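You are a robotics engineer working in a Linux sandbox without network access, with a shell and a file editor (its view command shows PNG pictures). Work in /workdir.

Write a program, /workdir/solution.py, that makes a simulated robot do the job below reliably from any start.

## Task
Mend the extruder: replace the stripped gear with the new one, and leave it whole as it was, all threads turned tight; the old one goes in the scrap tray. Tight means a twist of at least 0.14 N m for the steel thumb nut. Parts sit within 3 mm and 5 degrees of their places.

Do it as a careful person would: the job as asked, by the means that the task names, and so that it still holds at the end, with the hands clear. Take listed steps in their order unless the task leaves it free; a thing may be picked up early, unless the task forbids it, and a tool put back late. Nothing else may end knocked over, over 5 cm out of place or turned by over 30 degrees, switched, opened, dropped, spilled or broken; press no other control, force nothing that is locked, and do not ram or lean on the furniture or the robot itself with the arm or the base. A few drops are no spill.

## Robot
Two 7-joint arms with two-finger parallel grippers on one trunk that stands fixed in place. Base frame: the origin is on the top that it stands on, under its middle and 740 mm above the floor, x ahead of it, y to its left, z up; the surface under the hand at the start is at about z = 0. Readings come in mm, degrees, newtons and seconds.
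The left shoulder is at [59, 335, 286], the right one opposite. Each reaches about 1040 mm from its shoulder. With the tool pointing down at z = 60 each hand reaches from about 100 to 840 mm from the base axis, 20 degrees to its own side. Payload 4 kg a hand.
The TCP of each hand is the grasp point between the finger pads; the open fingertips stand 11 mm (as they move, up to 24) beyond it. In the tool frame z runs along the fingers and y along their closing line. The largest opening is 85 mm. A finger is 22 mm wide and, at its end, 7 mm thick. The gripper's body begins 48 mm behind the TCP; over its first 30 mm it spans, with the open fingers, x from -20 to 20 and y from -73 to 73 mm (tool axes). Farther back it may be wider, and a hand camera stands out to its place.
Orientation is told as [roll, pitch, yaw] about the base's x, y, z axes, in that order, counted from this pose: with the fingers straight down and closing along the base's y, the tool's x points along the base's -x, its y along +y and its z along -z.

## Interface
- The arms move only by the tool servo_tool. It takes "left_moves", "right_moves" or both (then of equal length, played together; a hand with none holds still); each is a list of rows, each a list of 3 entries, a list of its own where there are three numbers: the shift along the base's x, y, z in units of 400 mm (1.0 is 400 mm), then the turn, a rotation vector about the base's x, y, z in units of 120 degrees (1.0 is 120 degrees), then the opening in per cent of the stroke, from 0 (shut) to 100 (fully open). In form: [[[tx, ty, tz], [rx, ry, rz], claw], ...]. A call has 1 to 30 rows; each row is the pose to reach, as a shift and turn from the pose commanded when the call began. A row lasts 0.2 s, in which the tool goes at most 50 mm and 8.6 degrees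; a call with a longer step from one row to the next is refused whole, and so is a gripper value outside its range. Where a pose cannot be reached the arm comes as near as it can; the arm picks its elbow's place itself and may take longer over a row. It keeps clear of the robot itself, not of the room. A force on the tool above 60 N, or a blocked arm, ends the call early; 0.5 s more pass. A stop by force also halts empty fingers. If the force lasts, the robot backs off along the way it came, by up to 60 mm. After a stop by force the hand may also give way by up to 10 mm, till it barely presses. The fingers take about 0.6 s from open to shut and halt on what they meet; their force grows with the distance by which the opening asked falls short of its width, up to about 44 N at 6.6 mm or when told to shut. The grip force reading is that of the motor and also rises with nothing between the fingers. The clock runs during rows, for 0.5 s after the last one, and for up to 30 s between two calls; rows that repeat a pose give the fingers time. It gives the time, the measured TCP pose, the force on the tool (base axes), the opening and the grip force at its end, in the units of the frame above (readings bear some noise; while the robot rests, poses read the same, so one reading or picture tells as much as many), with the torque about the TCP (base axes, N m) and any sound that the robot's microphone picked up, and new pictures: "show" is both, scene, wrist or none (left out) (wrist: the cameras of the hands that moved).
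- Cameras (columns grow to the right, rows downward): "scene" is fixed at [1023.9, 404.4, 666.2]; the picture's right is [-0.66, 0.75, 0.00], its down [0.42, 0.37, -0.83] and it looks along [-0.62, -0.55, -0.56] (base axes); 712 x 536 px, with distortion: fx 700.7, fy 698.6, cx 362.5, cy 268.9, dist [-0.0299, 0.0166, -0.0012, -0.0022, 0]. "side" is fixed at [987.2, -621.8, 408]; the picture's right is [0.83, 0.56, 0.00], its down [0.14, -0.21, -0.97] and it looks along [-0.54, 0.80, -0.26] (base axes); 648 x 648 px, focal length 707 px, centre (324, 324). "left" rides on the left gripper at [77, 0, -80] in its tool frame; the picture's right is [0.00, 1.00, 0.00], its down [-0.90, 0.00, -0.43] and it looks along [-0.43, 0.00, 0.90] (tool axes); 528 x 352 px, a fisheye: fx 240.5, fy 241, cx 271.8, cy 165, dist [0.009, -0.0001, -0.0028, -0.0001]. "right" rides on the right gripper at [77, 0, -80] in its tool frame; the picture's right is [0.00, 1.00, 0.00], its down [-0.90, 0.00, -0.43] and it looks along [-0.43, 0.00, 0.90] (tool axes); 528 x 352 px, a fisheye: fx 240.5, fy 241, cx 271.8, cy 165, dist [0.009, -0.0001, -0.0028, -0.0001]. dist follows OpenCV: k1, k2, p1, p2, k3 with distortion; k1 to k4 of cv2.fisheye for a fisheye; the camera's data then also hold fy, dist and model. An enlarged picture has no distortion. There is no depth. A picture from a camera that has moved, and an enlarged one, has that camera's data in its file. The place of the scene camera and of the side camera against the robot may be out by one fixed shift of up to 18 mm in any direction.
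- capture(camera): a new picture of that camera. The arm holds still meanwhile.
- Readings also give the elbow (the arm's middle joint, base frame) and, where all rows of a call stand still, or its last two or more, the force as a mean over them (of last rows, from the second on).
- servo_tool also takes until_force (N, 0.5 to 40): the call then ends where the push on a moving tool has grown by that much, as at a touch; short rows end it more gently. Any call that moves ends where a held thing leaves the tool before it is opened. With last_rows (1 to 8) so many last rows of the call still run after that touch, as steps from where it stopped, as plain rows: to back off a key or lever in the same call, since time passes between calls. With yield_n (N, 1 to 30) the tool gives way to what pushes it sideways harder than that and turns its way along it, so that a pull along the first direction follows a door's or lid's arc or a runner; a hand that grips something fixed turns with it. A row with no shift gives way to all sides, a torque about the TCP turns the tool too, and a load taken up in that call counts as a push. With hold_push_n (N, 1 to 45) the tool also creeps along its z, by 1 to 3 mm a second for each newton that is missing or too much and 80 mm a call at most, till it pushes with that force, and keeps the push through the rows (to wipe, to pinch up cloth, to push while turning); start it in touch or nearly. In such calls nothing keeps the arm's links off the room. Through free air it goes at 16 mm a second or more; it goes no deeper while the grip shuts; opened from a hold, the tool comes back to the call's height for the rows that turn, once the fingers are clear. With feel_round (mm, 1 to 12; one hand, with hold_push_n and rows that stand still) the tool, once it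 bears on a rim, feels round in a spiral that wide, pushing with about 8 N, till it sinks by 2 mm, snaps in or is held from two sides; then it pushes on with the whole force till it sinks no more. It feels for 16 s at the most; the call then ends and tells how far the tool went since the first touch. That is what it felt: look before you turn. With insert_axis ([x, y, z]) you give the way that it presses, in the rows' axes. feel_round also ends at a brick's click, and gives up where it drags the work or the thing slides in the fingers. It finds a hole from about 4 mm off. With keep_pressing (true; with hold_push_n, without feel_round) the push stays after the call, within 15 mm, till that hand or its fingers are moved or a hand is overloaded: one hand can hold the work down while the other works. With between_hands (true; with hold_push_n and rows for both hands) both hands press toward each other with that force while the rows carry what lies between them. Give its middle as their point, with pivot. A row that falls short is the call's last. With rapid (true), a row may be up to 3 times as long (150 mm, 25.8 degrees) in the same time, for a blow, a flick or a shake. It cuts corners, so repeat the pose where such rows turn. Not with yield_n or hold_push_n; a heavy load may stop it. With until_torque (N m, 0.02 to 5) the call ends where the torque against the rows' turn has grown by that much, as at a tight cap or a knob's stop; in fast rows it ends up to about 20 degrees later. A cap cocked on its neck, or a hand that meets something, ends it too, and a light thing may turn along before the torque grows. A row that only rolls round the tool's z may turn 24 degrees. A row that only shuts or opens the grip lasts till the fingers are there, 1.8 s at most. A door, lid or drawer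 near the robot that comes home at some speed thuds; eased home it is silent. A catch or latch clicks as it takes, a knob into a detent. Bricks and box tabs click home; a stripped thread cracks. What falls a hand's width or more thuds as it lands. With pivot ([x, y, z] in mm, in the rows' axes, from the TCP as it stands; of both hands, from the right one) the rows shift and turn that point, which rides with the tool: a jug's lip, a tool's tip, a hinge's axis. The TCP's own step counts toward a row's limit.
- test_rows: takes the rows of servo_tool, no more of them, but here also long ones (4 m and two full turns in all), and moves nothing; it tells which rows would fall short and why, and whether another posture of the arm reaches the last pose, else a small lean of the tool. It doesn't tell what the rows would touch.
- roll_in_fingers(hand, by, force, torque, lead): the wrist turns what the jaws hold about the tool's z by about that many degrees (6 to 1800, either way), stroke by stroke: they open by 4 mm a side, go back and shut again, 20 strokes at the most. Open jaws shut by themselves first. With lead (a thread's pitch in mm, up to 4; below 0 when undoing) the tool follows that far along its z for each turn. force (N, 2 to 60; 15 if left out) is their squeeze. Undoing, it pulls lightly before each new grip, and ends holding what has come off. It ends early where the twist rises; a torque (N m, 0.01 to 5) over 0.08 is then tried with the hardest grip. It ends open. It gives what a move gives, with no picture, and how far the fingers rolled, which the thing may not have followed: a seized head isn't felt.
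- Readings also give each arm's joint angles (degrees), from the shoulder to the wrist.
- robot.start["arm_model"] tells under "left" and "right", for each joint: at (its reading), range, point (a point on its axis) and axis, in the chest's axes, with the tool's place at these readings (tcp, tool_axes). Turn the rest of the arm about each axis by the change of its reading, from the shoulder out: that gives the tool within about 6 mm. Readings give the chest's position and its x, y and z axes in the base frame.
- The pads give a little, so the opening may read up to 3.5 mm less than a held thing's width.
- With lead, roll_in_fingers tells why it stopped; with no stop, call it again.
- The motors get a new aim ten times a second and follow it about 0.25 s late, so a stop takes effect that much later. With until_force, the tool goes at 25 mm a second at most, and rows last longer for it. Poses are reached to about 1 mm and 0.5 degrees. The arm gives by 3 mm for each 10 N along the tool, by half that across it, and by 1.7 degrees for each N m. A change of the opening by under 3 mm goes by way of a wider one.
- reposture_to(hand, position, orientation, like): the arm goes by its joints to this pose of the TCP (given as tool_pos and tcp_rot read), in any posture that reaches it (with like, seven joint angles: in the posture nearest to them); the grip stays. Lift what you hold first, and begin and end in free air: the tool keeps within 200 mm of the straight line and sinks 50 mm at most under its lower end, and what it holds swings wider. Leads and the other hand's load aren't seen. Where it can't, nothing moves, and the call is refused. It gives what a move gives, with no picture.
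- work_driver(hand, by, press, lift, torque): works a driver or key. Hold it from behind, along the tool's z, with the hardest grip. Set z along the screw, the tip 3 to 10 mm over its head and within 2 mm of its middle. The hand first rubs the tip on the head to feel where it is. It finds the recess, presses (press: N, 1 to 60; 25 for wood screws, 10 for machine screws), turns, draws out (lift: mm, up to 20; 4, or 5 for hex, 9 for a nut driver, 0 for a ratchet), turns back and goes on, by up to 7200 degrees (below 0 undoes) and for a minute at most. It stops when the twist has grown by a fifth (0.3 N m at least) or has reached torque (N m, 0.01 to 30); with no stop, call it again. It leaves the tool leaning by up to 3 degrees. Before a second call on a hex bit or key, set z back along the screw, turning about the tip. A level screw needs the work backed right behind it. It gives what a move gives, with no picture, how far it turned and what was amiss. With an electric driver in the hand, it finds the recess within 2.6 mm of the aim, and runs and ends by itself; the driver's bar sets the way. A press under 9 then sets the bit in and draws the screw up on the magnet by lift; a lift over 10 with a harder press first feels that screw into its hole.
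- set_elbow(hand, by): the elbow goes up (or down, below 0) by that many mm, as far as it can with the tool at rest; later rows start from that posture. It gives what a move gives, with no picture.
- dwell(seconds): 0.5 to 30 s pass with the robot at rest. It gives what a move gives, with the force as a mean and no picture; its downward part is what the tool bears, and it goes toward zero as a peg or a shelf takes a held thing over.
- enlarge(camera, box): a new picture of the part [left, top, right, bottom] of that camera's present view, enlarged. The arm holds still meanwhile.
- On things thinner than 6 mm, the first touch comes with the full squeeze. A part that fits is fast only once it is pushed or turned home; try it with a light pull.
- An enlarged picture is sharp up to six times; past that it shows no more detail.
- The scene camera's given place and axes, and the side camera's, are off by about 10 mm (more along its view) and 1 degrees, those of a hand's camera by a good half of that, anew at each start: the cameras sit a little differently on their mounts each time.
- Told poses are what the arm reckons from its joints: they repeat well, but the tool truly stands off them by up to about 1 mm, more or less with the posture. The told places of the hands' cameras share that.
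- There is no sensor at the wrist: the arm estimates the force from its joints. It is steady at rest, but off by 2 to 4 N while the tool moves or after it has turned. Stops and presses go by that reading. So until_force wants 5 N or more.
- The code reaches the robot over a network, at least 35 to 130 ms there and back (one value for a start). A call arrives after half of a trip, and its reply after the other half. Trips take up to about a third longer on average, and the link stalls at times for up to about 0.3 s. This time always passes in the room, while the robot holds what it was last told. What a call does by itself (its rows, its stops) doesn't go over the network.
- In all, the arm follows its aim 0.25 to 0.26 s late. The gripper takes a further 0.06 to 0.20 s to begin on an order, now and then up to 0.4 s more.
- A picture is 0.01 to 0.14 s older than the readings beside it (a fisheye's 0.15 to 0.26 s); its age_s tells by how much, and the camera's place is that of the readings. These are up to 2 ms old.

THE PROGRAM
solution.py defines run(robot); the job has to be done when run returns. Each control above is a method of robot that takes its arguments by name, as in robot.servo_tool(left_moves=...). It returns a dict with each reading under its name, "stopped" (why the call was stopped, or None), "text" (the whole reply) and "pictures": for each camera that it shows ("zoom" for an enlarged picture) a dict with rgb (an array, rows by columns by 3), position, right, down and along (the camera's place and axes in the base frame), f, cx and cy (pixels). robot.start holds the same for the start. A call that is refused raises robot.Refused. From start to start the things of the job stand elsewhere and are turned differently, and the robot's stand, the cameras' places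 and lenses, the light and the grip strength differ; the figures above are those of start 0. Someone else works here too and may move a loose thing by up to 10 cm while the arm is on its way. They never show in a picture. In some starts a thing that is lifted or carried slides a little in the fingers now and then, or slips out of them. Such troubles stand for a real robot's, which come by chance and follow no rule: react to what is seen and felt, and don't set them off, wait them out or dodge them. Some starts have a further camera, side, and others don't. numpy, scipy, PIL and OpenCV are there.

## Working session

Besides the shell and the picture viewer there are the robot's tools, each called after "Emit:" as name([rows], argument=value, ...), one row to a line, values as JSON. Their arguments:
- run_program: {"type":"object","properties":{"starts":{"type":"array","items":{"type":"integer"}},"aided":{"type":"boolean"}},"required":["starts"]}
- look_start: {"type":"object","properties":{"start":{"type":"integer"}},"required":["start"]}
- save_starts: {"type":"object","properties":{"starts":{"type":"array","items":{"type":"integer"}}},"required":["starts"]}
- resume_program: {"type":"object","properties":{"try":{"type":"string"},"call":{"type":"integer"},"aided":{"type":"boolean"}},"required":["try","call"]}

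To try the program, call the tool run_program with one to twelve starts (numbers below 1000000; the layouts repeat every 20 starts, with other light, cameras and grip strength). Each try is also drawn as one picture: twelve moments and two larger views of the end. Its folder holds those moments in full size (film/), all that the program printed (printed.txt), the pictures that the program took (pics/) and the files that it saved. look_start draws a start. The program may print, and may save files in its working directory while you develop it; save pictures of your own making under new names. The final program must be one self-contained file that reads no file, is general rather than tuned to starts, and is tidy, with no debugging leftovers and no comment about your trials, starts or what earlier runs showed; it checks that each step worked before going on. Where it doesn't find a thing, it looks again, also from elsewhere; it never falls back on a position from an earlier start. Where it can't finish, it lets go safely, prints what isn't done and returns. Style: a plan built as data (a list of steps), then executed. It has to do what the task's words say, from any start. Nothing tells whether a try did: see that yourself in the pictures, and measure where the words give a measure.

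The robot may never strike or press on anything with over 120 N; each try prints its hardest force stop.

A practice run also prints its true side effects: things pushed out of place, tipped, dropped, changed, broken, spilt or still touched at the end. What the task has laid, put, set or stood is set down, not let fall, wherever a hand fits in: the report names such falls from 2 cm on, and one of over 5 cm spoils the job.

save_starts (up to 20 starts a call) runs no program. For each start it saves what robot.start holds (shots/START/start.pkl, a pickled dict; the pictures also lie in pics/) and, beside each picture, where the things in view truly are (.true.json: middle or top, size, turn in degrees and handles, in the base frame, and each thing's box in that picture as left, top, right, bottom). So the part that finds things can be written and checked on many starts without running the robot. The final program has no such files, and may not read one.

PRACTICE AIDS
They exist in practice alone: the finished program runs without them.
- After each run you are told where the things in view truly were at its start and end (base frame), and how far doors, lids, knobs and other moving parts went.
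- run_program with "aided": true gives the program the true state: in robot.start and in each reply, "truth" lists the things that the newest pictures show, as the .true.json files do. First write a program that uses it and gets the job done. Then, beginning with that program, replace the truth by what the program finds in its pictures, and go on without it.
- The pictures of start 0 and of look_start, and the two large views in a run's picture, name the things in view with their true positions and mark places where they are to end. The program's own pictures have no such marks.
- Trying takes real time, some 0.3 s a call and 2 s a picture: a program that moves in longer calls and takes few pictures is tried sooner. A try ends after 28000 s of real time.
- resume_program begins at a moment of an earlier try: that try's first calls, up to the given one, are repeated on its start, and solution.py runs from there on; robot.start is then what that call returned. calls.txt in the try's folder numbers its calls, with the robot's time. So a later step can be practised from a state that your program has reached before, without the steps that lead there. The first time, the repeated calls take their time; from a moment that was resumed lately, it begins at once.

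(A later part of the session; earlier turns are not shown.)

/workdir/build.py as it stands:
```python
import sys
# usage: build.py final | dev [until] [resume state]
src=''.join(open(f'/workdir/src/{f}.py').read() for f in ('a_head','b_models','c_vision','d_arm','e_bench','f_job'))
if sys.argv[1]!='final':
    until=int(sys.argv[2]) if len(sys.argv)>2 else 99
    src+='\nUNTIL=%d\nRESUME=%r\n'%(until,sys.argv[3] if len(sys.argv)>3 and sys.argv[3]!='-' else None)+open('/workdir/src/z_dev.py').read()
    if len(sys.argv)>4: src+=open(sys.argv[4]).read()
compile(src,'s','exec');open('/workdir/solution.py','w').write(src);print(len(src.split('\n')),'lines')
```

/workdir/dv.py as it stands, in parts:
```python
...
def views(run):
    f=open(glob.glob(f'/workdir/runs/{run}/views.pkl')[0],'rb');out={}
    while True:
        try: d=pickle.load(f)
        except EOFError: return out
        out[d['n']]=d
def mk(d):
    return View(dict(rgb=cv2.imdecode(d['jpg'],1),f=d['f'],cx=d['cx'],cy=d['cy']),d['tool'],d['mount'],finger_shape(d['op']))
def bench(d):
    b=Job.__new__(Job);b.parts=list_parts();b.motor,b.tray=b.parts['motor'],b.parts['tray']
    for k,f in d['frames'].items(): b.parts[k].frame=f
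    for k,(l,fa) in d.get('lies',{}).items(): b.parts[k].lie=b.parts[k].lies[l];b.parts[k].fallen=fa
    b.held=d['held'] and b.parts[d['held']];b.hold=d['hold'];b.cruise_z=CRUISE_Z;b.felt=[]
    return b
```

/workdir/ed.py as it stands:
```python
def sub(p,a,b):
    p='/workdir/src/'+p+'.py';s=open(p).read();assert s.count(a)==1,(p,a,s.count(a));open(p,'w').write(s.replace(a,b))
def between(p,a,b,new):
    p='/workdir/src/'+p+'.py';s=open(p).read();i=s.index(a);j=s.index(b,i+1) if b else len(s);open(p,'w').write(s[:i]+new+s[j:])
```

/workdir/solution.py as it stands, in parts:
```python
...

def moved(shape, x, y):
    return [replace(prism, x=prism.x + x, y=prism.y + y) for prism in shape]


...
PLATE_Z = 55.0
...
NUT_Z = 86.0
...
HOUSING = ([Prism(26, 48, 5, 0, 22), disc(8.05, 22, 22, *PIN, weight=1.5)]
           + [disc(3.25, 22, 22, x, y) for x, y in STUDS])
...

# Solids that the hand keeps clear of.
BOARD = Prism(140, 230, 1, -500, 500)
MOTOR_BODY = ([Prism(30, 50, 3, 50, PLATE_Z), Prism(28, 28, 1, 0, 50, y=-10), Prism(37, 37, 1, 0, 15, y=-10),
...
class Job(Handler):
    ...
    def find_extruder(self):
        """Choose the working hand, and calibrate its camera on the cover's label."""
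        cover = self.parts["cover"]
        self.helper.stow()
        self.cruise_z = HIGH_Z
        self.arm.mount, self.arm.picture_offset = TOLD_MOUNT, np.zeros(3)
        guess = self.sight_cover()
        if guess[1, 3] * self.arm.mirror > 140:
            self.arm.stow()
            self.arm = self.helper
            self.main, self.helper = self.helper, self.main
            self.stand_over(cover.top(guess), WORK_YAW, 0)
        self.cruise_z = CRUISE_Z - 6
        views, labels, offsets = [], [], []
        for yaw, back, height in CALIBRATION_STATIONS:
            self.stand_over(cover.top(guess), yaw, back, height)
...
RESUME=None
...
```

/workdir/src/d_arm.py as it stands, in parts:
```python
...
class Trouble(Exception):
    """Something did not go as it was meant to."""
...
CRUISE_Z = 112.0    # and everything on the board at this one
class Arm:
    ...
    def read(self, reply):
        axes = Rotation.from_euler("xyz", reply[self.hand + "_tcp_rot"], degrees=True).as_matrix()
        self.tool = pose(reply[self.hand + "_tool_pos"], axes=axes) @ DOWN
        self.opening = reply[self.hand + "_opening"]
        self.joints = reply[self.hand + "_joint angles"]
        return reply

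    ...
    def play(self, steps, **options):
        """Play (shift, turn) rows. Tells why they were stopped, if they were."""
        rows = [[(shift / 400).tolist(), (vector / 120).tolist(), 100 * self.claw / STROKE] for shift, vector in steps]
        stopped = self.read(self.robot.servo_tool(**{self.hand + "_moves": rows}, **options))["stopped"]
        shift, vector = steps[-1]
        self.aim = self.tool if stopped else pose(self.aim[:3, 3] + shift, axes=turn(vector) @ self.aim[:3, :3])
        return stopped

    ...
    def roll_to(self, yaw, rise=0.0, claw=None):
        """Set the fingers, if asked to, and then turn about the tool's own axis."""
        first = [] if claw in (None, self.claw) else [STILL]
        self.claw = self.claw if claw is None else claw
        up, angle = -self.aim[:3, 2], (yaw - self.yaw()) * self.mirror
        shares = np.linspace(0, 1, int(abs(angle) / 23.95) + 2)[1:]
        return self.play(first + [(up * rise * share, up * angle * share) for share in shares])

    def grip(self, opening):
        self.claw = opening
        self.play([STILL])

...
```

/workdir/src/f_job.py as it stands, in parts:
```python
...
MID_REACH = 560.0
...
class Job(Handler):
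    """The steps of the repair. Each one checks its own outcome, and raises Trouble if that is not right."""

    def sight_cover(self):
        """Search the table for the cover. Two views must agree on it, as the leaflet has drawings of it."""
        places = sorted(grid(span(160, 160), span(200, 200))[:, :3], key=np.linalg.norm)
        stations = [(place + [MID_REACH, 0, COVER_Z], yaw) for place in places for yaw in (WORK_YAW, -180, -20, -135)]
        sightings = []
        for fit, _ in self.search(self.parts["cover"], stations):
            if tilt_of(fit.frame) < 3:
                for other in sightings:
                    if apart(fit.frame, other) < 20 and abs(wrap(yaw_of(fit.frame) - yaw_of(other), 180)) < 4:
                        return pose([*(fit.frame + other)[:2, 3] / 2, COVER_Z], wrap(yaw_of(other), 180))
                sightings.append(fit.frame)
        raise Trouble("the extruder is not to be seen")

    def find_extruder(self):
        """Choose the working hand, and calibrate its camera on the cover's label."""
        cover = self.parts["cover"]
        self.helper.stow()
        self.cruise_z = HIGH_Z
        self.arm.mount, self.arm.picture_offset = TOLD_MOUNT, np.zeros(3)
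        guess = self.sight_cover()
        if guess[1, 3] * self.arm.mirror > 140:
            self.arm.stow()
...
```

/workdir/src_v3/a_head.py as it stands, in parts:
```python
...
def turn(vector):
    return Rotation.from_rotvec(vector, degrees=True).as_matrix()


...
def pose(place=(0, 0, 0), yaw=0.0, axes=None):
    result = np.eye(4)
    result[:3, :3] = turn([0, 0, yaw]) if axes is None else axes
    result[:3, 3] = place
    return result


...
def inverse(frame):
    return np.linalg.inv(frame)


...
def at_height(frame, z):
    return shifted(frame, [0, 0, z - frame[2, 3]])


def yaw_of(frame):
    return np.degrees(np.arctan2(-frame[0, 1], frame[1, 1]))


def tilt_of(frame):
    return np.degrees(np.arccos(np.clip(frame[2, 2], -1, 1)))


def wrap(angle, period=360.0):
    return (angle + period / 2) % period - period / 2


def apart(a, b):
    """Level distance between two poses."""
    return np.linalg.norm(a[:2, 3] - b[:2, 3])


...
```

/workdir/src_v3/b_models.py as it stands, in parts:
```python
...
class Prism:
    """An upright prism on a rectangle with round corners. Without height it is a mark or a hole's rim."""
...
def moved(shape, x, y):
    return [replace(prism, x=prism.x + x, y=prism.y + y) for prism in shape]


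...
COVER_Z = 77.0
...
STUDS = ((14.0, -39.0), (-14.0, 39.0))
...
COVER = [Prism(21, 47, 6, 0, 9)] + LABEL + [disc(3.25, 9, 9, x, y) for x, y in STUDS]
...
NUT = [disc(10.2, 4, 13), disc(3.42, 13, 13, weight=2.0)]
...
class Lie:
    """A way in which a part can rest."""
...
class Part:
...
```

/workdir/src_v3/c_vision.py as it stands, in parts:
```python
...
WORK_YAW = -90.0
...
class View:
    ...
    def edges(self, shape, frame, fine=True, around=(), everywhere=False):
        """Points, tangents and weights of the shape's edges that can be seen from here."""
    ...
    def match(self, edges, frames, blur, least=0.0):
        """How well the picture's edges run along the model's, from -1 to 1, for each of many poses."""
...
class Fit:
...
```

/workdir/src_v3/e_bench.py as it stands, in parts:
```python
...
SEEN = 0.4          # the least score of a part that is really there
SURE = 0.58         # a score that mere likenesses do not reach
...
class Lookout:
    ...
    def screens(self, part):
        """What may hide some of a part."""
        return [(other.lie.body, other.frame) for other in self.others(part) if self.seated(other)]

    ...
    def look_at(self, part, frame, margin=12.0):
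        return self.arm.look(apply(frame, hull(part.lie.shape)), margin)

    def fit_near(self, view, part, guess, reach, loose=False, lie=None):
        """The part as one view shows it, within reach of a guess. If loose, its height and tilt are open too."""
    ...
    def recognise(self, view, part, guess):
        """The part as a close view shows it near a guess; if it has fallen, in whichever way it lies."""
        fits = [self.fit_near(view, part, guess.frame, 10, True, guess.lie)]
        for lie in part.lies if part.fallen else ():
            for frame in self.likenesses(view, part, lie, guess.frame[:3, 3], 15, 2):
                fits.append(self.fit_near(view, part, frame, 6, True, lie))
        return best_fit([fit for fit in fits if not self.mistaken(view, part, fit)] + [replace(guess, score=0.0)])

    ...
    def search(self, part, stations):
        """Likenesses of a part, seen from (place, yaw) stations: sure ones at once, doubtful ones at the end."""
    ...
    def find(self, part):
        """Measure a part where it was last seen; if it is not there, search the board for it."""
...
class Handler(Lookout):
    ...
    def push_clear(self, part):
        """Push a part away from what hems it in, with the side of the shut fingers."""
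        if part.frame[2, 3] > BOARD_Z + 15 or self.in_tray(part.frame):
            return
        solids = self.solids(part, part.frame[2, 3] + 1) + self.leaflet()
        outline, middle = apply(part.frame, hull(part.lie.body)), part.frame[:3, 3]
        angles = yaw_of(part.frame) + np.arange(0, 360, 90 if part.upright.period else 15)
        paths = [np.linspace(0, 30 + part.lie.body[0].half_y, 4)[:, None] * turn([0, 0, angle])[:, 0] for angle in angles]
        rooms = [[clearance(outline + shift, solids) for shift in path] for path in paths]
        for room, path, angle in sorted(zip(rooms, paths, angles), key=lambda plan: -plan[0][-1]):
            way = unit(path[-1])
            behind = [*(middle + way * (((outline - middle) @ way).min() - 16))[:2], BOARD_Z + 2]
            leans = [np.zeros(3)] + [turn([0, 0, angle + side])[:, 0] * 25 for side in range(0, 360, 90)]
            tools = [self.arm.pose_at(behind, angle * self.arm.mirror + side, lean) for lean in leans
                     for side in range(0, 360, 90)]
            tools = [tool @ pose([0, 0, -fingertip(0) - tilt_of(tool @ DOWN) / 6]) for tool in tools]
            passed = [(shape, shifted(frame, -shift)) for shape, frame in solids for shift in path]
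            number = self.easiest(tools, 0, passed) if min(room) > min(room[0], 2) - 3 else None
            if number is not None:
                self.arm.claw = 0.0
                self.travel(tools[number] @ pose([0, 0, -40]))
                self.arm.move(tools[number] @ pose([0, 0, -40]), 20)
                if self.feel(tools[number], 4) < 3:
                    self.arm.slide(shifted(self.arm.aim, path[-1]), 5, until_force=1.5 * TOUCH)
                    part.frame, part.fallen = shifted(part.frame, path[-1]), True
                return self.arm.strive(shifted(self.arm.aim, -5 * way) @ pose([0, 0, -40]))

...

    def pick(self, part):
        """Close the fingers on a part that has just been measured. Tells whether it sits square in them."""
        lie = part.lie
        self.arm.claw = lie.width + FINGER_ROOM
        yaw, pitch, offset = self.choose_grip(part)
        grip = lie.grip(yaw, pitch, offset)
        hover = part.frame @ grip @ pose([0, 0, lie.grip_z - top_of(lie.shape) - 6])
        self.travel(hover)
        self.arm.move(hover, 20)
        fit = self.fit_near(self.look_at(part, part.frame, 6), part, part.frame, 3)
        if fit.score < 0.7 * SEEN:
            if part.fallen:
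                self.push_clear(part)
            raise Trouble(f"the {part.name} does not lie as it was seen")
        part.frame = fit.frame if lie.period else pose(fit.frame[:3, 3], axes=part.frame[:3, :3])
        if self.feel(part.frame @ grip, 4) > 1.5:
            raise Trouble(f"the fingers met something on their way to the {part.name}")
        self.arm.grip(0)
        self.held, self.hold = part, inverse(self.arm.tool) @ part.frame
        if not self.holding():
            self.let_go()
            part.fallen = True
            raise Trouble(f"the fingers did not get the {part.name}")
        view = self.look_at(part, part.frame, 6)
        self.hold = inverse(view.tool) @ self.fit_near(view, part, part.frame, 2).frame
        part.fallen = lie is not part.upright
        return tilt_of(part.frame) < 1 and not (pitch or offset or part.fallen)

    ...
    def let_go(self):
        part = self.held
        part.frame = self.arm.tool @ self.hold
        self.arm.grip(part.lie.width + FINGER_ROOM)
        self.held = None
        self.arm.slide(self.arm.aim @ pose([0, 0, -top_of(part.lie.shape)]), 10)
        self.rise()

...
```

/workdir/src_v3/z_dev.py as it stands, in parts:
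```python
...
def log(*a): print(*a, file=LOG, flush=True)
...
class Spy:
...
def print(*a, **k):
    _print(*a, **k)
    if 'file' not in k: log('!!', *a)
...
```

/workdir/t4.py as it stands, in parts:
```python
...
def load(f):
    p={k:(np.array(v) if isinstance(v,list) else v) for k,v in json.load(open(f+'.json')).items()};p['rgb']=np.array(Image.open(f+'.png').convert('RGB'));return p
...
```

View /workdir/pics/a.png

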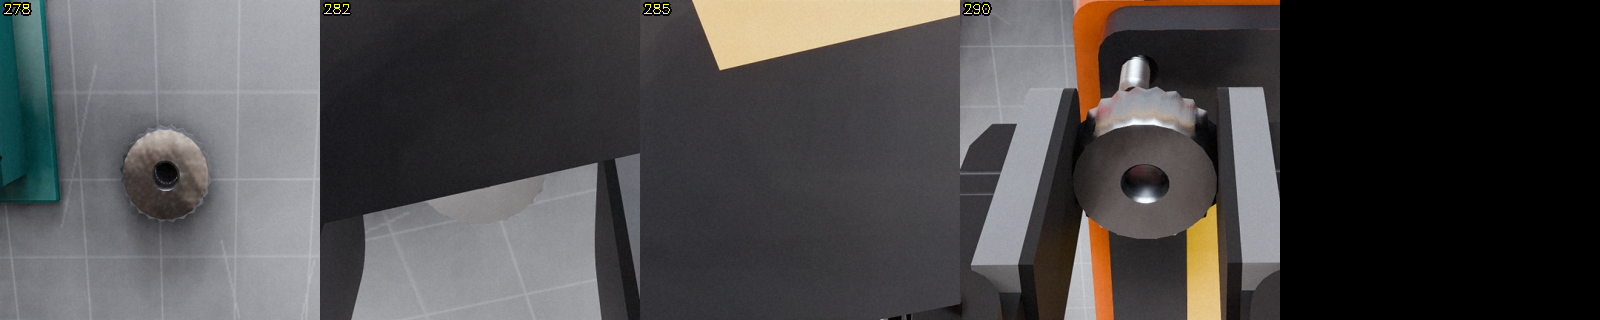

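```bash
cd /workdir && cat > e.py <<'EOF'
from ed import *
sub('e_bench','''        fits = [self.fit_near(view, part, guess.frame, 10, True, guess.lie)]
''','''        fits = [self.fit_near(view, part, guess.frame, reach, True, guess.lie) for reach in (3, 10)]
''')
sub('e_bench','''    def pick(self, part):
''','''    def glance(self, part, reach):
        """A part just under the hand, and the view of it. If the extruder hides it, the last measure stands."""
        view = self.look_at(part, part.frame, 6)
        free, screened = (len(view.edges(part.lie.shape, part.frame, around=around)[0])
                          for around in ((), self.screens(part)))
        return Fit(part.frame, SEEN) if screened < 0.7 * free else self.fit_near(view, part, part.frame, reach), view

    def pick(self, part):
''')
sub('e_bench','''        fit = self.fit_near(self.look_at(part, part.frame, 6), part, part.frame, 3)
''','''        fit, _ = self.glance(part, 3)
''')
sub('e_bench','''        view = self.look_at(part, part.frame, 6)
        self.hold = inverse(view.tool) @ self.fit_near(view, part, part.frame, 2).frame
''','''        fit, view = self.glance(part, 2)
        if fit.score > 0.7 * SEEN:
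            self.hold = inverse(view.tool) @ fit.frame
''')
sub('e_bench','''        paths = [np.linspace(0, 30 + part.lie.body[0].half_y, 4)[:, None] * turn([0, 0, angle])[:, 0] for angle in angles]
''','''        stops = np.linspace(0, 30 + part.lie.body[0].half_y, 4)
        paths = [np.outer(stops, turn([0, 0, angle])[:, 0]) for angle in angles]
''')
between('f_job','    def sight_cover(self):','    def find_extruder(self):','''    def sight_cover(self):
        """Search the table for the cover. Views from several sides must agree, as the leaflet has drawings of it."""
        cover = self.parts["cover"]
        raster = [(np.array([MID_REACH + x, y, COVER_Z]), yaw)
                  for x in (0, 160, -160) for yaw in (WORK_YAW, -180) for y in (0, -180, 180)]
        for first, _ in self.search(cover, raster):
            sides = [(at_height(first.frame, COVER_Z)[:3, 3], yaw) for yaw in (-170, WORK_YAW, -10)]
            frames = [fit.frame for fit, _ in self.search(cover, sides)
                      if fit.score > SURE and tilt_of(fit.frame) < 3]
            for one, other in itertools.combinations(frames, 2):
                if apart(one, other) < 20 and abs(wrap(yaw_of(one) - yaw_of(other), 180)) < 4:
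                    return pose([*(one + other)[:2, 3] / 2, COVER_Z], wrap(yaw_of(one), 180))
        raise Trouble("the extruder is not to be seen")

''')
EOF
python e.py && python build.py dev && for s in runs/031*; do awk '/^STEP 1/{exit} /r10/{l=$0; sub(/.* s/,"",l); printf "%s ", substr(l,1,4)} END{print ""}' $s/log.txt | tail -c 60; done
```

```text
1579 lines
0.71 0.69 
0.71 0.73 
0.68 0.64 
0.67 0.65 
0.70 0.76 
.22 0.26 0.25 0.20 0.24 0.24 0.22 0.18 0.34 0.18 0.61 0.69 
0.67 0.68 
0.70 0.73 
0.71 0.69 
0.68 0.68 
0.68 0.73 
0.73 0.70 
```

```bash
cd /workdir && cat > t22.py <<'EOF'
from dv import *
import re
WHOLE = COVER[:2] + [Prism(26, 48, 5, -22, 0)] + [replace(p, low=p.low + 9, high=p.high + 9) for stud in STUDS for p in moved(NUT, *stud)]
real=[];fake=[]
for run in sorted(glob.glob('runs/03[01]_*')):
    W=views(run[5:]);
    for l in open(run+'/log.txt'):
        if l.startswith('STEP 1') or 'CAL' in l: break
        m=re.match(r'\s+fit (\d+) cover r10 \[(.*?)\] y(\S+) .* s(\S+) L',l)
        if m and float(m[4])>0.38:
            d=W[int(m[1])];v=mk(d);b=bench(d);p=Part('x',[Lie(WHOLE,WHOLE,180)])
            pl=[float(a) for a in m[2].split()];g=pose([*pl[:2],77],float(m[3]))
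            f=b.fit_near(v,p,g,10,True)
            t=[t['centre'] for t in d['truth'] if 'cover' in t['name']]
            ok=t and np.linalg.norm(np.array(t[0][:2])-pl[:2])<12
            (real if ok else fake).append((float(m[4]),round(f.score,2),int(tilt_of(f.frame))))
print('real',sorted(real));print('fake',sorted(fake))
EOF
python t22.py
```

```text
real [(0.61, 0.89, 0), (0.64, 0.94, 0), (0.65, 0.86, 0), (0.67, 0.84, 0), (0.67, 0.87, 0), (0.68, 0.88, 0), (0.68, 0.89, 0), (0.68, 0.91, 0), (0.68, 0.93, 0), (0.68, 0.93, 0), (0.69, 0.89, 0), (0.69, 0.92, 0), (0.69, 0.92, 0), (0.69, 0.93, 0), (0.7, 0.87, 0), (0.7, 0.92, 0), (0.7, 0.94, 0), (0.71, 0.83, 0), (0.71, 0.87, 0), (0.71, 0.91, 0), (0.71, 0.93, 0), (0.71, 0.96, 0), (0.72, 0.93, 0), (0.72, 0.96, 0), (0.73, 0.89, 0), (0.73, 0.9, 0), (0.73, 0.9, 0), (0.73, 0.92, 0), (0.74, 0.95, 0), (0.74, 0.95, 0), (0.75, 0.88, 0), (0.76, 0.94, 0), (0.76, 0.96, 0), (0.77, 0.94, 0)]
fake [(0.39, 0.33, 0), (0.4, 0.38, 0), (0.4, 0.41, 0), (0.42, 0.52, 0), (0.43, 0.4, 0), (0.43, 0.42, 0), (0.48, 0.4, 0), (0.49, 0.41, 0), (0.5, 0.38, 0), (0.51, 0.38, 0), (0.59, 0.39, 0), (0.7, 0.75, 33), (0.76, 0.95, 0)]
```

```bash
cd /workdir && cat > e.py <<'EOF'
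from ed import *
sub('b_models','''def moved(shape, x, y):
    return [replace(prism, x=prism.x + x, y=prism.y + y) for prism in shape]
''','''def moved(shape, x, y, z=0.0):
    return [replace(prism, x=prism.x + x, y=prism.y + y, low=prism.low + z, high=prism.high + z) for prism in shape]
''')
sub('b_models','''
# Solids that the hand''','''EXTRUDER = (COVER[:2] + moved(HOUSING[:1], 0, 0, PLATE_Z - COVER_Z)
            + [prism for stud in STUDS for prism in moved(NUT, *stud, NUT_Z - COVER_Z)])

# Solids that the hand''')
sub('f_job','''    def sight_cover(self):
        """Search the table for the cover. Views from several sides must agree, as the leaflet has drawings of it."""
        cover = self.parts["cover"]
''','''    def sight_extruder(self):
        """Search the table for the cover's pose. Views from two sides must agree, as the leaflet has drawings of it."""
        extruder = Part("extruder", [Lie(EXTRUDER, EXTRUDER, 180)])
''')
sub('f_job','self.search(cover, raster)','self.search(extruder, raster)')
sub('f_job','self.search(cover, sides)','self.search(extruder, sides)')
sub('f_job','guess = self.sight_cover()','guess = self.sight_extruder()')
EOF
python e.py && python build.py dev && sed -i 's/if guess\[1, 3\] \* self.arm.mirror > 140:/if guess[1, 3] * self.arm.mirror > 30:/' solution.py && grep -n "mirror > " solution.py; awk 'length>120{print FILENAME": "FNR": "length}' src/[a-f]*.py
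```

```text
1581 lines
1241:        if guess[1, 3] * self.arm.mirror > 30:
```

Emit:
run_program(starts=[47,55,56,63], aided=true)

```text
start 47: the program ran to its end; ended at 833 s after 376 calls; force stops 0; side effects: none; picture: runs/032_start47/film.png
truly, at the start (base frame, mm): new gear middle [719.0, -56.0, 18.0], turned -149.0 degrees; gear housing middle [590.0, 49.0, 66.0], turned 90.0 degrees; housing cover middle [590.0, 50.0, 81.0], turned 90.0 degrees; steel thumb nut middle [604.0, 11.0, 92.0], turned 90.0 degrees; steel thumb nut middle [576.0, 89.0, 92.0], turned 90.0 degrees; scrap tray top [733.0, 35.0, 13.0], turned -84.0 degrees; extruder motor middle [590.0, 50.0, 53.0], turned 90.0 degrees; extruder leaflet middle [294.0, 26.0, 133.0], turned 99.0 degrees; extruder project board middle [590.0, 50.0, 25.0], turned 90.0 degrees; yellow patch plug middle [488.0, -328.0, 14.0], turned 90.0 degrees; yellow patch lead middle [355.0, -328.0, 12.0]; blue t-shirt middle [373.0, 523.0, 34.0], its own corners (two of the hem, then the upper outer ends) [[373.0, 592.0, 2.0], [373.0, 536.0, 1.0], [279.0, 496.0, 1.0], [455.0, 583.0, 5.0]], the middle of its top edge [368.0, 432.0, 2.0], 21% lying open; scrap tray middle [734.0, 35.0, 19.0], turned -84.0 degrees; yellow patch plug middle [222.0, -328.0, 14.0], turned 90.0 degrees; patch lead board middle [355.0, -428.0, 5.0], turned 90.0 degrees
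truly, at the end (base frame, mm): new gear middle [590.0, 62.0, 66.0], turned -176.0 degrees; gear housing middle [591.0, 49.0, 66.0], turned 90.0 degrees; housing cover middle [591.0, 50.0, 81.0], turned 90.0 degrees; steel thumb nut middle [604.0, 12.0, 92.0], turned -49.0 degrees; steel thumb nut middle [576.0, 89.0, 92.0], turned -18.0 degrees; stripped gear middle [731.0, 38.0, 22.0], turned 163.0 degrees; scrap tray top [733.0, 35.0, 13.0], turned -84.0 degrees; extruder motor middle [590.0, 50.0, 53.0], turned 90.0 degrees; extruder project board middle [590.0, 50.0, 25.0], turned 90.0 degrees; scrap tray middle [734.0, 35.0, 19.0], turned -84.0 degrees; extruder leaflet middle [294.0, 26.0, 133.0], turned 99.0 degrees; patch lead board middle [355.0, -428.0, 5.0], turned 90.0 degrees; yellow patch lead middle [355.0, -328.0, 12.0]; yellow patch plug middle [222.0, -328.0, 14.0], turned 90.0 degrees; yellow patch plug middle [488.0, -328.0, 14.0], turned 90.0 degrees
done 376 833.2

start 55: the program ran to its end; ended at 872 s after 397 calls; force stops 0; side effects: none; picture: runs/032_start55/film.png
truly, at the start (base frame, mm): new gear middle [690.0, -142.0, 18.0], turned 147.0 degrees; gear housing middle [590.0, 49.0, 66.0], turned 90.0 degrees; housing cover middle [590.0, 50.0, 81.0], turned 90.0 degrees; steel thumb nut middle [604.0, 11.0, 92.0], turned 90.0 degrees; steel thumb nut middle [576.0, 89.0, 92.0], turned 90.0 degrees; scrap tray top [596.0, 187.0, 13.0], turned -124.0 degrees; extruder leaflet middle [306.0, 9.0, 133.0], turned 96.0 degrees; scrap tray middle [596.0, 187.0, 20.0], turned -124.0 degrees; extruder motor middle [590.0, 50.0, 53.0], turned 90.0 degrees; blue t-shirt middle [373.0, 523.0, 34.0], its own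 corners (two of the hem, then the upper outer ends) [[373.0, 592.0, 2.0], [373.0, 536.0, 1.0], [279.0, 496.0, 1.0], [455.0, 583.0, 5.0]], the middle of its top edge [368.0, 432.0, 2.0], 21% lying open; extruder project board middle [590.0, 50.0, 25.0], turned 90.0 degrees; yellow patch plug middle [488.0, -328.0, 14.0], turned 90.0 degrees; yellow patch lead middle [355.0, -328.0, 12.0]; yellow patch plug middle [222.0, -328.0, 14.0], turned 90.0 degrees
truly, at the end (base frame, mm): new gear middle [590.0, 62.0, 66.0], turned 107.0 degrees; gear housing middle [591.0, 48.0, 66.0], turned 90.0 degrees; housing cover middle [591.0, 50.0, 81.0], turned 90.0 degrees; steel thumb nut middle [604.0, 11.0, 92.0], turned -19.0 degrees; steel thumb nut middle [576.0, 89.0, 92.0], turned -40.0 degrees; stripped gear middle [594.0, 174.0, 22.0], turned 105.0 degrees; scrap tray top [596.0, 187.0, 13.0], turned -124.0 degrees; scrap tray middle [596.0, 187.0, 20.0], turned -124.0 degrees; extruder motor middle [590.0, 50.0, 53.0], turned 90.0 degrees; extruder project board middle [590.0, 50.0, 25.0], turned 90.0 degrees; extruder leaflet middle [306.0, 9.0, 133.0], turned 96.0 degrees; patch lead board middle [355.0, -428.0, 5.0], turned 90.0 degrees; yellow patch lead middle [355.0, -328.0, 12.0]; yellow patch plug middle [222.0, -328.0, 14.0], turned 90.0 degrees; yellow patch plug middle [488.0, -328.0, 14.0], turned 90.0 degrees
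done 397 872.5

start 56: the program ran to its end; ended at 778 s after 362 calls; force stops 0; side effects: none; picture: runs/032_start56/film.png
truly, at the start (base frame, mm): new gear middle [540.0, -25.0, 18.0], turned 93.0 degrees; gear housing middle [540.0, -151.0, 66.0], turned 90.0 degrees; housing cover middle [540.0, -150.0, 81.0], turned 90.0 degrees; steel thumb nut middle [554.0, -189.0, 92.0], turned 90.0 degrees; steel thumb nut middle [526.0, -111.0, 92.0], turned 90.0 degrees; scrap tray top [435.0, -146.0, 13.0], turned -76.0 degrees; extruder leaflet middle [266.0, -169.0, 133.0], turned 92.0 degrees; scrap tray middle [435.0, -146.0, 20.0], turned -76.0 degrees; extruder motor middle [540.0, -150.0, 53.0], turned 90.0 degrees; extruder project board middle [540.0, -150.0, 25.0], turned 90.0 degrees; yellow patch lead middle [305.0, -528.0, 12.0]; yellow patch plug middle [438.0, -528.0, 14.0], turned 90.0 degrees
truly, at the end (base frame, mm): new gear middle [540.0, -139.0, 66.0], turned 88.0 degrees; gear housing middle [540.0, -152.0, 66.0], turned 90.0 degrees; housing cover middle [540.0, -151.0, 81.0], turned 90.0 degrees; steel thumb nut middle [554.0, -189.0, 92.0], turned 85.0 degrees; steel thumb nut middle [526.0, -111.0, 92.0], turned 84.0 degrees; stripped gear middle [441.0, -147.0, 22.0], turned 47.0 degrees; scrap tray top [435.0, -146.0, 13.0], turned -76.0 degrees; extruder motor middle [540.0, -150.0, 53.0], turned 90.0 degrees; extruder project board middle [540.0, -150.0, 25.0], turned 90.0 degrees; scrap tray middle [435.0, -146.0, 20.0], turned -76.0 degrees; extruder leaflet middle [266.0, -169.0, 133.0], turned 92.0 degrees; blue t-shirt middle [323.0, 323.0, 34.0], its own corners (two of the hem, then the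 upper outer ends) [[323.0, 392.0, 2.0], [323.0, 336.0, 1.0], [229.0, 296.0, 1.0], [405.0, 383.0, 5.0]], the middle of its top edge [318.0, 232.0, 2.0], 21% lying open; yellow patch plug middle [438.0, -528.0, 14.0], turned 90.0 degrees; yellow patch lead middle [305.0, -528.0, 12.0]
done 362 777.7

start 63: the program ran to its end; ended at 864 s after 398 calls; force stops 0; side effects: none; picture: runs/032_start63/film.png
truly, at the start (base frame, mm): new gear middle [697.0, -70.0, 14.0], turned 88.0 degrees; gear housing middle [540.0, 49.0, 66.0], turned 90.0 degrees; housing cover middle [540.0, 50.0, 81.0], turned 90.0 degrees; steel thumb nut middle [554.0, 11.0, 92.0], turned 90.0 degrees; steel thumb nut middle [526.0, 89.0, 92.0], turned 90.0 degrees; scrap tray top [515.0, 185.0, 13.0], turned 104.0 degrees; scrap tray middle [515.0, 185.0, 20.0], turned 104.0 degrees; extruder leaflet middle [262.0, 21.0, 133.0], turned 88.0 degrees; yellow patch plug middle [438.0, -328.0, 14.0], turned 90.0 degrees; extruder motor middle [540.0, 50.0, 53.0], turned 90.0 degrees; yellow patch lead middle [305.0, -328.0, 12.0]; blue t-shirt middle [323.0, 523.0, 34.0], its own corners (two of the hem, then the upper outer ends) [[324.0, 592.0, 2.0], [323.0, 536.0, 1.0], [230.0, 495.0, 1.0], [405.0, 582.0, 5.0]], the middle of its top edge [318.0, 432.0, 2.0], 21% lying open; extruder project board middle [540.0, 50.0, 25.0], turned 90.0 degrees; patch lead board middle [305.0, -428.0, 5.0], turned 90.0 degrees; yellow patch plug middle [172.0, -328.0, 14.0], turned 90.0 degrees
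truly, at the end (base frame, mm): new gear middle [540.0, 62.0, 66.0], turned 20.0 degrees; gear housing middle [541.0, 48.0, 66.0], turned 90.0 degrees; housing cover middle [541.0, 49.0, 81.0], turned 90.0 degrees; steel thumb nut middle [554.0, 11.0, 92.0], turned -48.0 degrees; steel thumb nut middle [526.0, 89.0, 92.0], turned -49.0 degrees; stripped gear middle [518.0, 171.0, 22.0], turned 95.0 degrees; scrap tray top [515.0, 185.0, 13.0], turned 104.0 degrees; extruder motor middle [540.0, 50.0, 53.0], turned 90.0 degrees; scrap tray middle [515.0, 185.0, 20.0], turned 104.0 degrees; extruder project board middle [540.0, 50.0, 25.0], turned 90.0 degrees; extruder leaflet middle [262.0, 21.0, 133.0], turned 88.0 degrees; patch lead board middle [305.0, -428.0, 5.0], turned 90.0 degrees; yellow patch lead middle [305.0, -328.0, 12.0]; yellow patch plug middle [438.0, -328.0, 14.0], turned 90.0 degrees; yellow patch plug middle [172.0, -328.0, 14.0], turned 90.0 degrees
take off the cover: the cover has slipped out of the fingers
done 398 863.7
```

```bash
cd /workdir && grep -h "roll_" runs/03[012]*/log.txt | grep "by': 720" | sed -e 's/.*lead.: 0.8}//; s/[0-9]\+ degrees/N degrees/' | sort | uniq -c | cut -c1-300; grep -h "roll_" runs/032_start56/log.txt | sed -e 's/  */ /g' | cut -c1-330; grep -h -i -o "crack[^']*\|heard[^']*\|sound[^']*" runs/03[012]*/log.txt | sed 's/[0-9.]\+//g' | sort | uniq -c; tail -3 runs/032_start56/calls.txt | cut -c1-200; cat x3.py | head -30
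```

```text
      4  the twist at the wrist rose to the torque asked for ['fingers rolled: 11.0', 'strokes: 2']
      3  the twist at the wrist rose to the torque asked for ['fingers rolled: 12.0', 'strokes: 2']
      1  the twist at the wrist rose to the torque asked for ['fingers rolled: 17.0', 'strokes: 2']
     83  the twist at the wrist rose to the torque asked for ['fingers rolled: 2.0', 'strokes: 2']
      1  the twist at the wrist rose to the torque asked for ['fingers rolled: 21.0', 'strokes: 2']
      1  the twist at the wrist rose to the torque asked for ['fingers rolled: 22.0', 'strokes: 2']
      2  the twist at the wrist rose to the torque asked for ['fingers rolled: 29.0', 'strokes: 2']
      2  the twist at the wrist rose to the torque asked for ['fingers rolled: 30.0', 'strokes: 2']
      1  the twist at the wrist rose to the torque asked for ['fingers rolled: 33.0', 'strokes: 2']
      1  the twist at the wrist rose to the torque asked for ['fingers rolled: 34.0', 'strokes: 2']
      3  the twist at the wrist rose to the torque asked for ['fingers rolled: 41.0', 'strokes: 2']
      2  the twist at the wrist rose to the torque asked for ['fingers rolled: 42.0', 'strokes: 2']
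      2  the twist at the wrist rose to the torque asked for ['fingers rolled: 45.0', 'strokes: 2']
      1  the twist at the wrist rose to the torque asked for ['fingers rolled: 75.0', 'strokes: 2']
      1  the twist at the wrist rose to the torque asked for ['fingers rolled: 9.0', 'strokes: 2']
 . 85 roll_ t175.4 [ 554.4 -189.8 121.4] [-0.2 -0.1 24.9] F [ 0. -1.6 -0.8] Tz 0.49 op 21.6 32.5 j [ 0 41 -26 88 21 56 172] {'by': -1080, 'force': 25, 'lead': -0.8} it has come off its thread and is still held ['fingers rolled: -310.0', 'strokes: 2']
 . 119 roll_ t286.7 [ 525.4 -112.3 121.9] [ 0.4 0. 24.9] F [ 0.4 -3.6 -0.9] Tz 0.4 op 21.6 32.9 j [ 10 41 -25 87 19 56 165] {'by': -1080, 'force': 25, 'lead': -0.8} it has come off its thread and is still held ['fingers rolled: -310.0', 'strokes: 2']
 . 302 roll_ t602.1 [ 525.9 -110.8 111.4] [-0.2 -0.4 11.3] F [ 1.7 -1.3 1.1] Tz 0.21 op 32.5 0.1 j [ -9 60 -70 87 58 74 123] {'by': 720, 'torque': 0.3, 'lead': 0.8} the twist at the wrist rose to the torque asked for ['fingers rolled: 2.0', 'strokes: 2']
 . 303 roll_ t613.1 [ 526.5 -111.1 110.9] [-0.1 -0.4 4.2] F [ 2. -0.9 -1.5] Tz 0.38 op 32.5 0.0 j [ -8 59 -68 87 56 72 117] {'by': 720, 'torque': 0.3, 'lead': 0.8} the twist at the wrist rose to the torque asked for ['fingers rolled: 2.0', 'strokes: 2']
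 . 346 roll_ t746.4 [ 553.8 -189.4 112.8] [-0.2 0.2 10.9] F [ 1.2 -3.1 -0.4] Tz 0.42 op 32.5 0.0 j [-18 61 -72 87 59 76 131] {'by': 720, 'torque': 0.3, 'lead': 0.8} the twist at the wrist rose to the torque asked for ['fingers rolled: 2.0', 'strokes: 2']
 . 347 roll_ t757.7 [ 553.1 -189.5 113.3] [-0.3 0.3 4.1] F [ 1.3 -3.5 0.2] Tz 0.27 op 32.8 0.1 j [-18 60 -70 87 57 75 125] {'by': 720, 'torque': 0.3, 'lead': 0.8} the twist at the wrist rose to the torque asked for ['fingers rolled: 2.0', 'strokes: 2']
      1 heard: thud
360 774.4 s servo_tool
361 774.5 s enlarge
362 777.7 s servo_tool

def run(robot):
    """resume from the end of a drop run: every loose part counts as fallen"""
    global JOB
    import glob
    spy = Spy(robot); now = robot.dwell(seconds=0.5); best = None
    for f in glob.glob('/workdir/runs/016_*/last.pkl'):
        d = pickle.load(open(f, 'rb')); e = np.linalg.norm(d['tool'][:3, 3] - now['right_tool_pos'])
        if best is None or e < best[0]: best = e, d, f.split('start')[1].split('/')[0]
    _, d, n = best
    spy.start = pickle.load(open('/workdir/shots/%s/start.pkl' % n, 'rb'))
    JOB = job = Job(spy); job.cruise_z = CRUISE_Z; arm = job.arm; arm.mount = d['mount']; arm.claw = d['op']
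    arm.picture_offset = np.mean([arm.read(robot.dwell(seconds=.5)) and arm.tool[:3, 3] for _ in range(4)], 0) - told_tool(robot.capture(camera='right')['pictures']['right'])[:3, 3]
    for k, f in d['frames'].items(): job.parts[k].frame = f
    for p in job.parts.values(): p.fallen = p.name not in ('motor', 'tray') and not job.seated(p)
    for number, step in enumerate(TODO[int(n)]):
        step = PLAN[step] if isinstance(step, int) else Step(step, *(step.split(':') if ':' in step else ('take_off', step)))
        log('STEP', number, step.aim, 'call', spy.n, 't', spy.t, 'cpu %.0f' % time.process_time())
        if not carry_out(job, step):
            print("Not done: " + step.aim)
            if not carry_out(job, Step("let go", "free_hand")): break
    spy.capture(camera='scene')
ATTEMPTS = 2
def _snap(self, r, dt, *a):
    if abs(self.aim[2, 2]) < .5:
        cv2.imwrite('hand%d.png' % self.robot.n, np.hstack([self.robot.r.enlarge(camera=h, box=[150, 60, 390, 300])['pictures']['zoom']['rgb'] for h in ('right', 'left')])[..., ::-1])
wrap_method(Arm, 'grip', _snap)
TODO = {18: ['find:cover', 'push_clear:cover', 'find:cover', 'find:housing', 'push_clear:housing', 'find:housing'], 19: ['housing', 'cover'], 16: ['new gear', 'old gear', 'housing', 'first nut'], 13: ['cover'], 9: ['cover', 'old gear', 'housing']}
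ATTEMPTS = 5
```

```bash
cd /workdir && cat > x4.py <<'EOF'

def run(robot):
    global JOB
    spy = Spy(robot); st = pickle.load(open(RESUME, 'rb')); spy.start = st['start']
    JOB = job = Job(spy)
    for k, f in st['frames'].items(): job.parts[k].frame = f
    job.arm.__dict__.update({k: st['arm'][k] for k in ('mount', 'picture_offset', 'claw')}); job.cruise_z = CRUISE_Z
    arm = job.arm
    for name in ('first nut', 'second nut'):
        nut = job.parts[name]; job.find(nut); job.pick(nut)
        for claw in (31, 0):
            arm.grip(31); arm.play([(np.zeros(3), np.array([0, 0, 3.0]))] * 3); arm.grip(claw); out = []
            for k in range(14):
                r = robot.servo_tool(right_moves=[[[0, 0, 0], [0, 0, (0 if k == 0 else 0.7 if k < 9 else 4) / 120], 100 * claw / 85]] * 5, **({'show': 'wrist'} if claw == 0 and k % 2 == 0 else {})); arm.read(r); arm.aim = arm.tool
                y = [t['yaw'] for t in r.get('truth') or [] if 'nut' in t['name'] and abs(t['centre'][1] - nut.frame[1, 3]) < 9]
                out.append((r['right_torque'][2], *(y if claw == 0 and k % 2 == 0 else [])))
            print(name, 'claw', claw, out)
        job.let_go()
EOF
python build.py dev 99 /workdir/runs/032_start56/state14.pkl x4.py
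```

```text
1599 lines
```

Emit:
resume_program(try="032_start56", call=362, aided=true)

```text
start 56: the program ran to its end; ended at 905 s after 93 calls; force stops 0; side effects: none; picture: runs/033_start56/film.png
truly, at the start (base frame, mm): new gear middle [540.0, -25.0, 18.0], turned 93.0 degrees; gear housing middle [540.0, -151.0, 66.0], turned 90.0 degrees; housing cover middle [540.0, -150.0, 81.0], turned 90.0 degrees; steel thumb nut middle [554.0, -189.0, 92.0], turned 90.0 degrees; steel thumb nut middle [526.0, -111.0, 92.0], turned 90.0 degrees; scrap tray top [435.0, -146.0, 13.0], turned -76.0 degrees; extruder leaflet middle [266.0, -169.0, 133.0], turned 92.0 degrees; scrap tray middle [435.0, -146.0, 20.0], turned -76.0 degrees; extruder motor middle [540.0, -150.0, 53.0], turned 90.0 degrees; extruder project board middle [540.0, -150.0, 25.0], turned 90.0 degrees; yellow patch lead middle [305.0, -528.0, 12.0]; yellow patch plug middle [438.0, -528.0, 14.0], turned 90.0 degrees
truly, at the end (base frame, mm): new gear middle [540.0, -138.0, 66.0], turned 89.0 degrees; gear housing middle [540.0, -152.0, 66.0], turned 91.0 degrees; housing cover middle [540.0, -151.0, 81.0], turned 91.0 degrees; steel thumb nut middle [555.0, -189.0, 92.0], turned 103.0 degrees; steel thumb nut middle [525.0, -111.0, 92.0], turned 99.0 degrees; stripped gear middle [441.0, -147.0, 22.0], turned 47.0 degrees; scrap tray top [435.0, -146.0, 13.0], turned -76.0 degrees; extruder motor middle [540.0, -150.0, 53.0], turned 91.0 degrees; extruder project board middle [540.0, -150.0, 25.0], turned 90.0 degrees; scrap tray middle [435.0, -146.0, 20.0], turned -76.0 degrees; extruder leaflet middle [266.0, -169.0, 133.0], turned 92.0 degrees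; blue t-shirt middle [323.0, 323.0, 34.0], its own corners (two of the hem, then the upper outer ends) [[323.0, 392.0, 2.0], [323.0, 336.0, 1.0], [229.0, 296.0, 1.0], [405.0, 383.0, 5.0]], the middle of its top edge [318.0, 232.0, 2.0], 21% lying open; yellow patch plug middle [438.0, -528.0, 14.0], turned 90.0 degrees
first nut claw 31 [(0.04,), (0.03,), (0.12,), (0.12,), (0.14,), (0.07,), (0.05,), (0.06,), (-0.02,), (0.18,), (0.08,), (0.17,), (0.06,), (-0.08,)]
first nut claw 0 [(0.15, 85.0), (0.19,), (0.1, 86.0), (0.12,), (0.07, 86.0), (0.13,), (0.1, 87.0), (0.09,), (0.1, 87.0), (0.04,), (-0.03, 91.0), (0.04,), (0.12, 99.0), (0.06,)]
second nut claw 31 [(-0.02,), (-0.04,), (-0.07,), (-0.15,), (-0.18,), (-0.04,), (-0.04,), (-0.21,), (-0.05,), (-0.01,), (-0.06,), (-0.18,), (-0.04,), (-0.02,)]
second nut claw 0 [(0.06, 85.0), (0.04,), (0.03, 86.0), (0.07,), (0.19, 86.0), (0.08,), (0.02, 86.0), (-0.03,), (0.0, 87.0), (0.02,), (-0.07, 88.0), (-0.12,), (-0.02, 95.0), (-0.15,)]
```

```bash
cd /workdir && cat > x4.py <<'EOF'

def run(robot):
    global JOB
    spy = Spy(robot); st = pickle.load(open(RESUME, 'rb')); spy.start = st['start']
    JOB = job = Job(spy)
    for k, f in st['frames'].items(): job.parts[k].frame = f
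    job.arm.__dict__.update({k: st['arm'][k] for k in ('mount', 'picture_offset', 'claw')}); job.cruise_z = CRUISE_Z
    arm = job.arm
    for name in ('first nut', 'second nut'):
        nut = job.parts[name]; job.find(nut); job.pick(nut); out = []
        for d in (0.7, 1.2, 1.7, 2.2, 2.7, 3.2, 3.7, 4.2, 4.7, 5.2, 6, 8):
            arm.roll_to(-130, claw=31); arm.roll_to(-85, claw=22 - d)
            g = robot.dwell(seconds=0.5)['right_grip_force']
            r = robot.capture(camera='right')
            y = [t['yaw'] for t in r['truth'] if 'nut' in t['name'] and abs(t['centre'][1] - nut.frame[1, 3]) < 9]
            out.append((d, g, *y))
            if y and abs(y[0] - 88) > 25: break
        print(name, out)
        job.let_go()
EOF
python build.py dev 99 /workdir/runs/032_start56/state14.pkl x4.py; grep "STEP 3" runs/032_start56/log.txt
```

```text
1600 lines
STEP 3 undo the first thumb nut call 62 t 78.9 cpu 19
```

Emit:
resume_program(try="032_start56", call=362, aided=true)

```text
start 56: the program ran to its end; ended at 909 s after 120 calls; force stops 0; side effects: none; picture: runs/034_start56/film.png
truly, at the start (base frame, mm): new gear middle [540.0, -25.0, 18.0], turned 93.0 degrees; gear housing middle [540.0, -151.0, 66.0], turned 90.0 degrees; housing cover middle [540.0, -150.0, 81.0], turned 90.0 degrees; steel thumb nut middle [554.0, -189.0, 92.0], turned 90.0 degrees; steel thumb nut middle [526.0, -111.0, 92.0], turned 90.0 degrees; scrap tray top [435.0, -146.0, 13.0], turned -76.0 degrees; extruder leaflet middle [266.0, -169.0, 133.0], turned 92.0 degrees; scrap tray middle [435.0, -146.0, 20.0], turned -76.0 degrees; extruder motor middle [540.0, -150.0, 53.0], turned 90.0 degrees; extruder project board middle [540.0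, -150.0, 25.0], turned 90.0 degrees; yellow patch lead middle [305.0, -528.0, 12.0]; yellow patch plug middle [438.0, -528.0, 14.0], turned 90.0 degrees
truly, at the end (base frame, mm): gear housing middle [540.0, -151.0, 66.0], turned 91.0 degrees; housing cover middle [540.0, -151.0, 81.0], turned 91.0 degrees; steel thumb nut middle [555.0, -188.0, 92.0], turned 109.0 degrees; steel thumb nut middle [525.0, -111.0, 92.0], turned 139.0 degrees; stripped gear middle [441.0, -147.0, 22.0], turned 47.0 degrees; scrap tray top [435.0, -146.0, 13.0], turned -76.0 degrees; extruder motor middle [540.0, -150.0, 53.0], turned 91.0 degrees; extruder project board middle [540.0, -150.0, 25.0], turned 90.0 degrees; scrap tray middle [435.0, -146.0, 20.0], turned -76.0 degrees; extruder leaflet middle [266.0, -169.0, 133.0], turned 92.0 degrees; blue t-shirt middle [323.0, 323.0, 34.0], its own corners (two of the hem, then the upper outer ends) [[323.0, 392.0, 2.0], [323.0, 336.0, 1.0], [229.0, 296.0, 1.0], [405.0, 383.0, 5.0]], the middle of its top edge [318.0, 232.0, 2.0], 21% lying open; yellow patch plug middle [438.0, -528.0, 14.0], turned 90.0 degrees
first nut [(0.7, 0.2, 86.0), (1.2, 3.0, 85.0), (1.7, 5.3, 86.0), (2.2, 8.4, 86.0), (2.7, 9.4, 86.0), (3.2, 11.3, 86.0), (3.7, 13.3, 87.0), (4.2, 14.9, 87.0), (4.7, 17.7, 87.0), (5.2, 18.8, 87.0), (6, 19.6, 89.0), (8, 31.7, 109.0)]
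second nut [(0.7, 0.2, 85.0), (1.2, 2.1, 85.0), (1.7, 4.2, 85.0), (2.2, 7.4, 85.0), (2.7, 8.3, 85.0), (3.2, 11.3, 86.0), (3.7, 13.9, 85.0), (4.2, 15.1, 86.0), (4.7, 17.9, 86.0), (5.2, 18.7, 87.0), (6, 19.4, 106.0), (8, 30.5, 139.0)]
```

Emit:
resume_program(try="032_start56", call=60, aided=true)

```text
start 56: the program ran to its end; ended at 138 s after 53 calls; force stops 0; side effects: none; picture: runs/035_start56/film.png
truly, at the start (base frame, mm): new gear middle [540.0, -25.0, 18.0], turned 93.0 degrees; gear housing middle [540.0, -151.0, 66.0], turned 90.0 degrees; housing cover middle [540.0, -150.0, 81.0], turned 90.0 degrees; steel thumb nut middle [554.0, -189.0, 92.0], turned 90.0 degrees; steel thumb nut middle [526.0, -111.0, 92.0], turned 90.0 degrees; scrap tray top [435.0, -146.0, 13.0], turned -76.0 degrees; extruder leaflet middle [266.0, -169.0, 133.0], turned 92.0 degrees; scrap tray middle [435.0, -146.0, 20.0], turned -76.0 degrees; extruder motor middle [540.0, -150.0, 53.0], turned 90.0 degrees; extruder project board middle [540.0, -150.0, 25.0], turned 90.0 degrees; yellow patch lead middle [305.0, -528.0, 12.0]; yellow patch plug middle [438.0, -528.0, 14.0], turned 90.0 degrees
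truly, at the end (base frame, mm): new gear middle [540.0, -25.0, 18.0], turned 93.0 degrees; gear housing middle [540.0, -151.0, 66.0], turned 90.0 degrees; housing cover middle [540.0, -150.0, 82.0], turned 90.0 degrees; steel thumb nut middle [554.0, -189.0, 93.0], turned 126.0 degrees; steel thumb nut middle [526.0, -111.0, 93.0], turned 139.0 degrees; scrap tray top [435.0, -146.0, 13.0], turned -76.0 degrees; extruder motor middle [540.0, -150.0, 53.0], turned 90.0 degrees; extruder project board middle [540.0, -150.0, 25.0], turned 90.0 degrees; scrap tray middle [435.0, -146.0, 20.0], turned -76.0 degrees; extruder leaflet middle [266.0, -169.0, 133.0], turned 92.0 degrees; blue t-shirt middle [323.0, 323.0, 34.0], its own corners (two of the hem, then the upper outer ends) [[323.0, 392.0, 2.0], [323.0, 336.0, 1.0], [229.0, 296.0, 1.0], [405.0, 383.0, 5.0]], the middle of its top edge [318.0, 232.0, 2.0], 21% lying open; yellow patch plug middle [438.0, -528.0, 14.0], turned 90.0 degrees
first nut [(0.7, 0.1, 90.0), (1.2, 2.5, 92.0), (1.7, 6.2, 126.0)]
second nut [(0.7, 0.4, 90.0), (1.2, 4.9, 94.0), (1.7, 6.2, 102.0), (2.2, 5.8, 140.0)]
```

```bash
cd /workdir && python build.py dev 99 - x3.py
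```

```text
1610 lines
```

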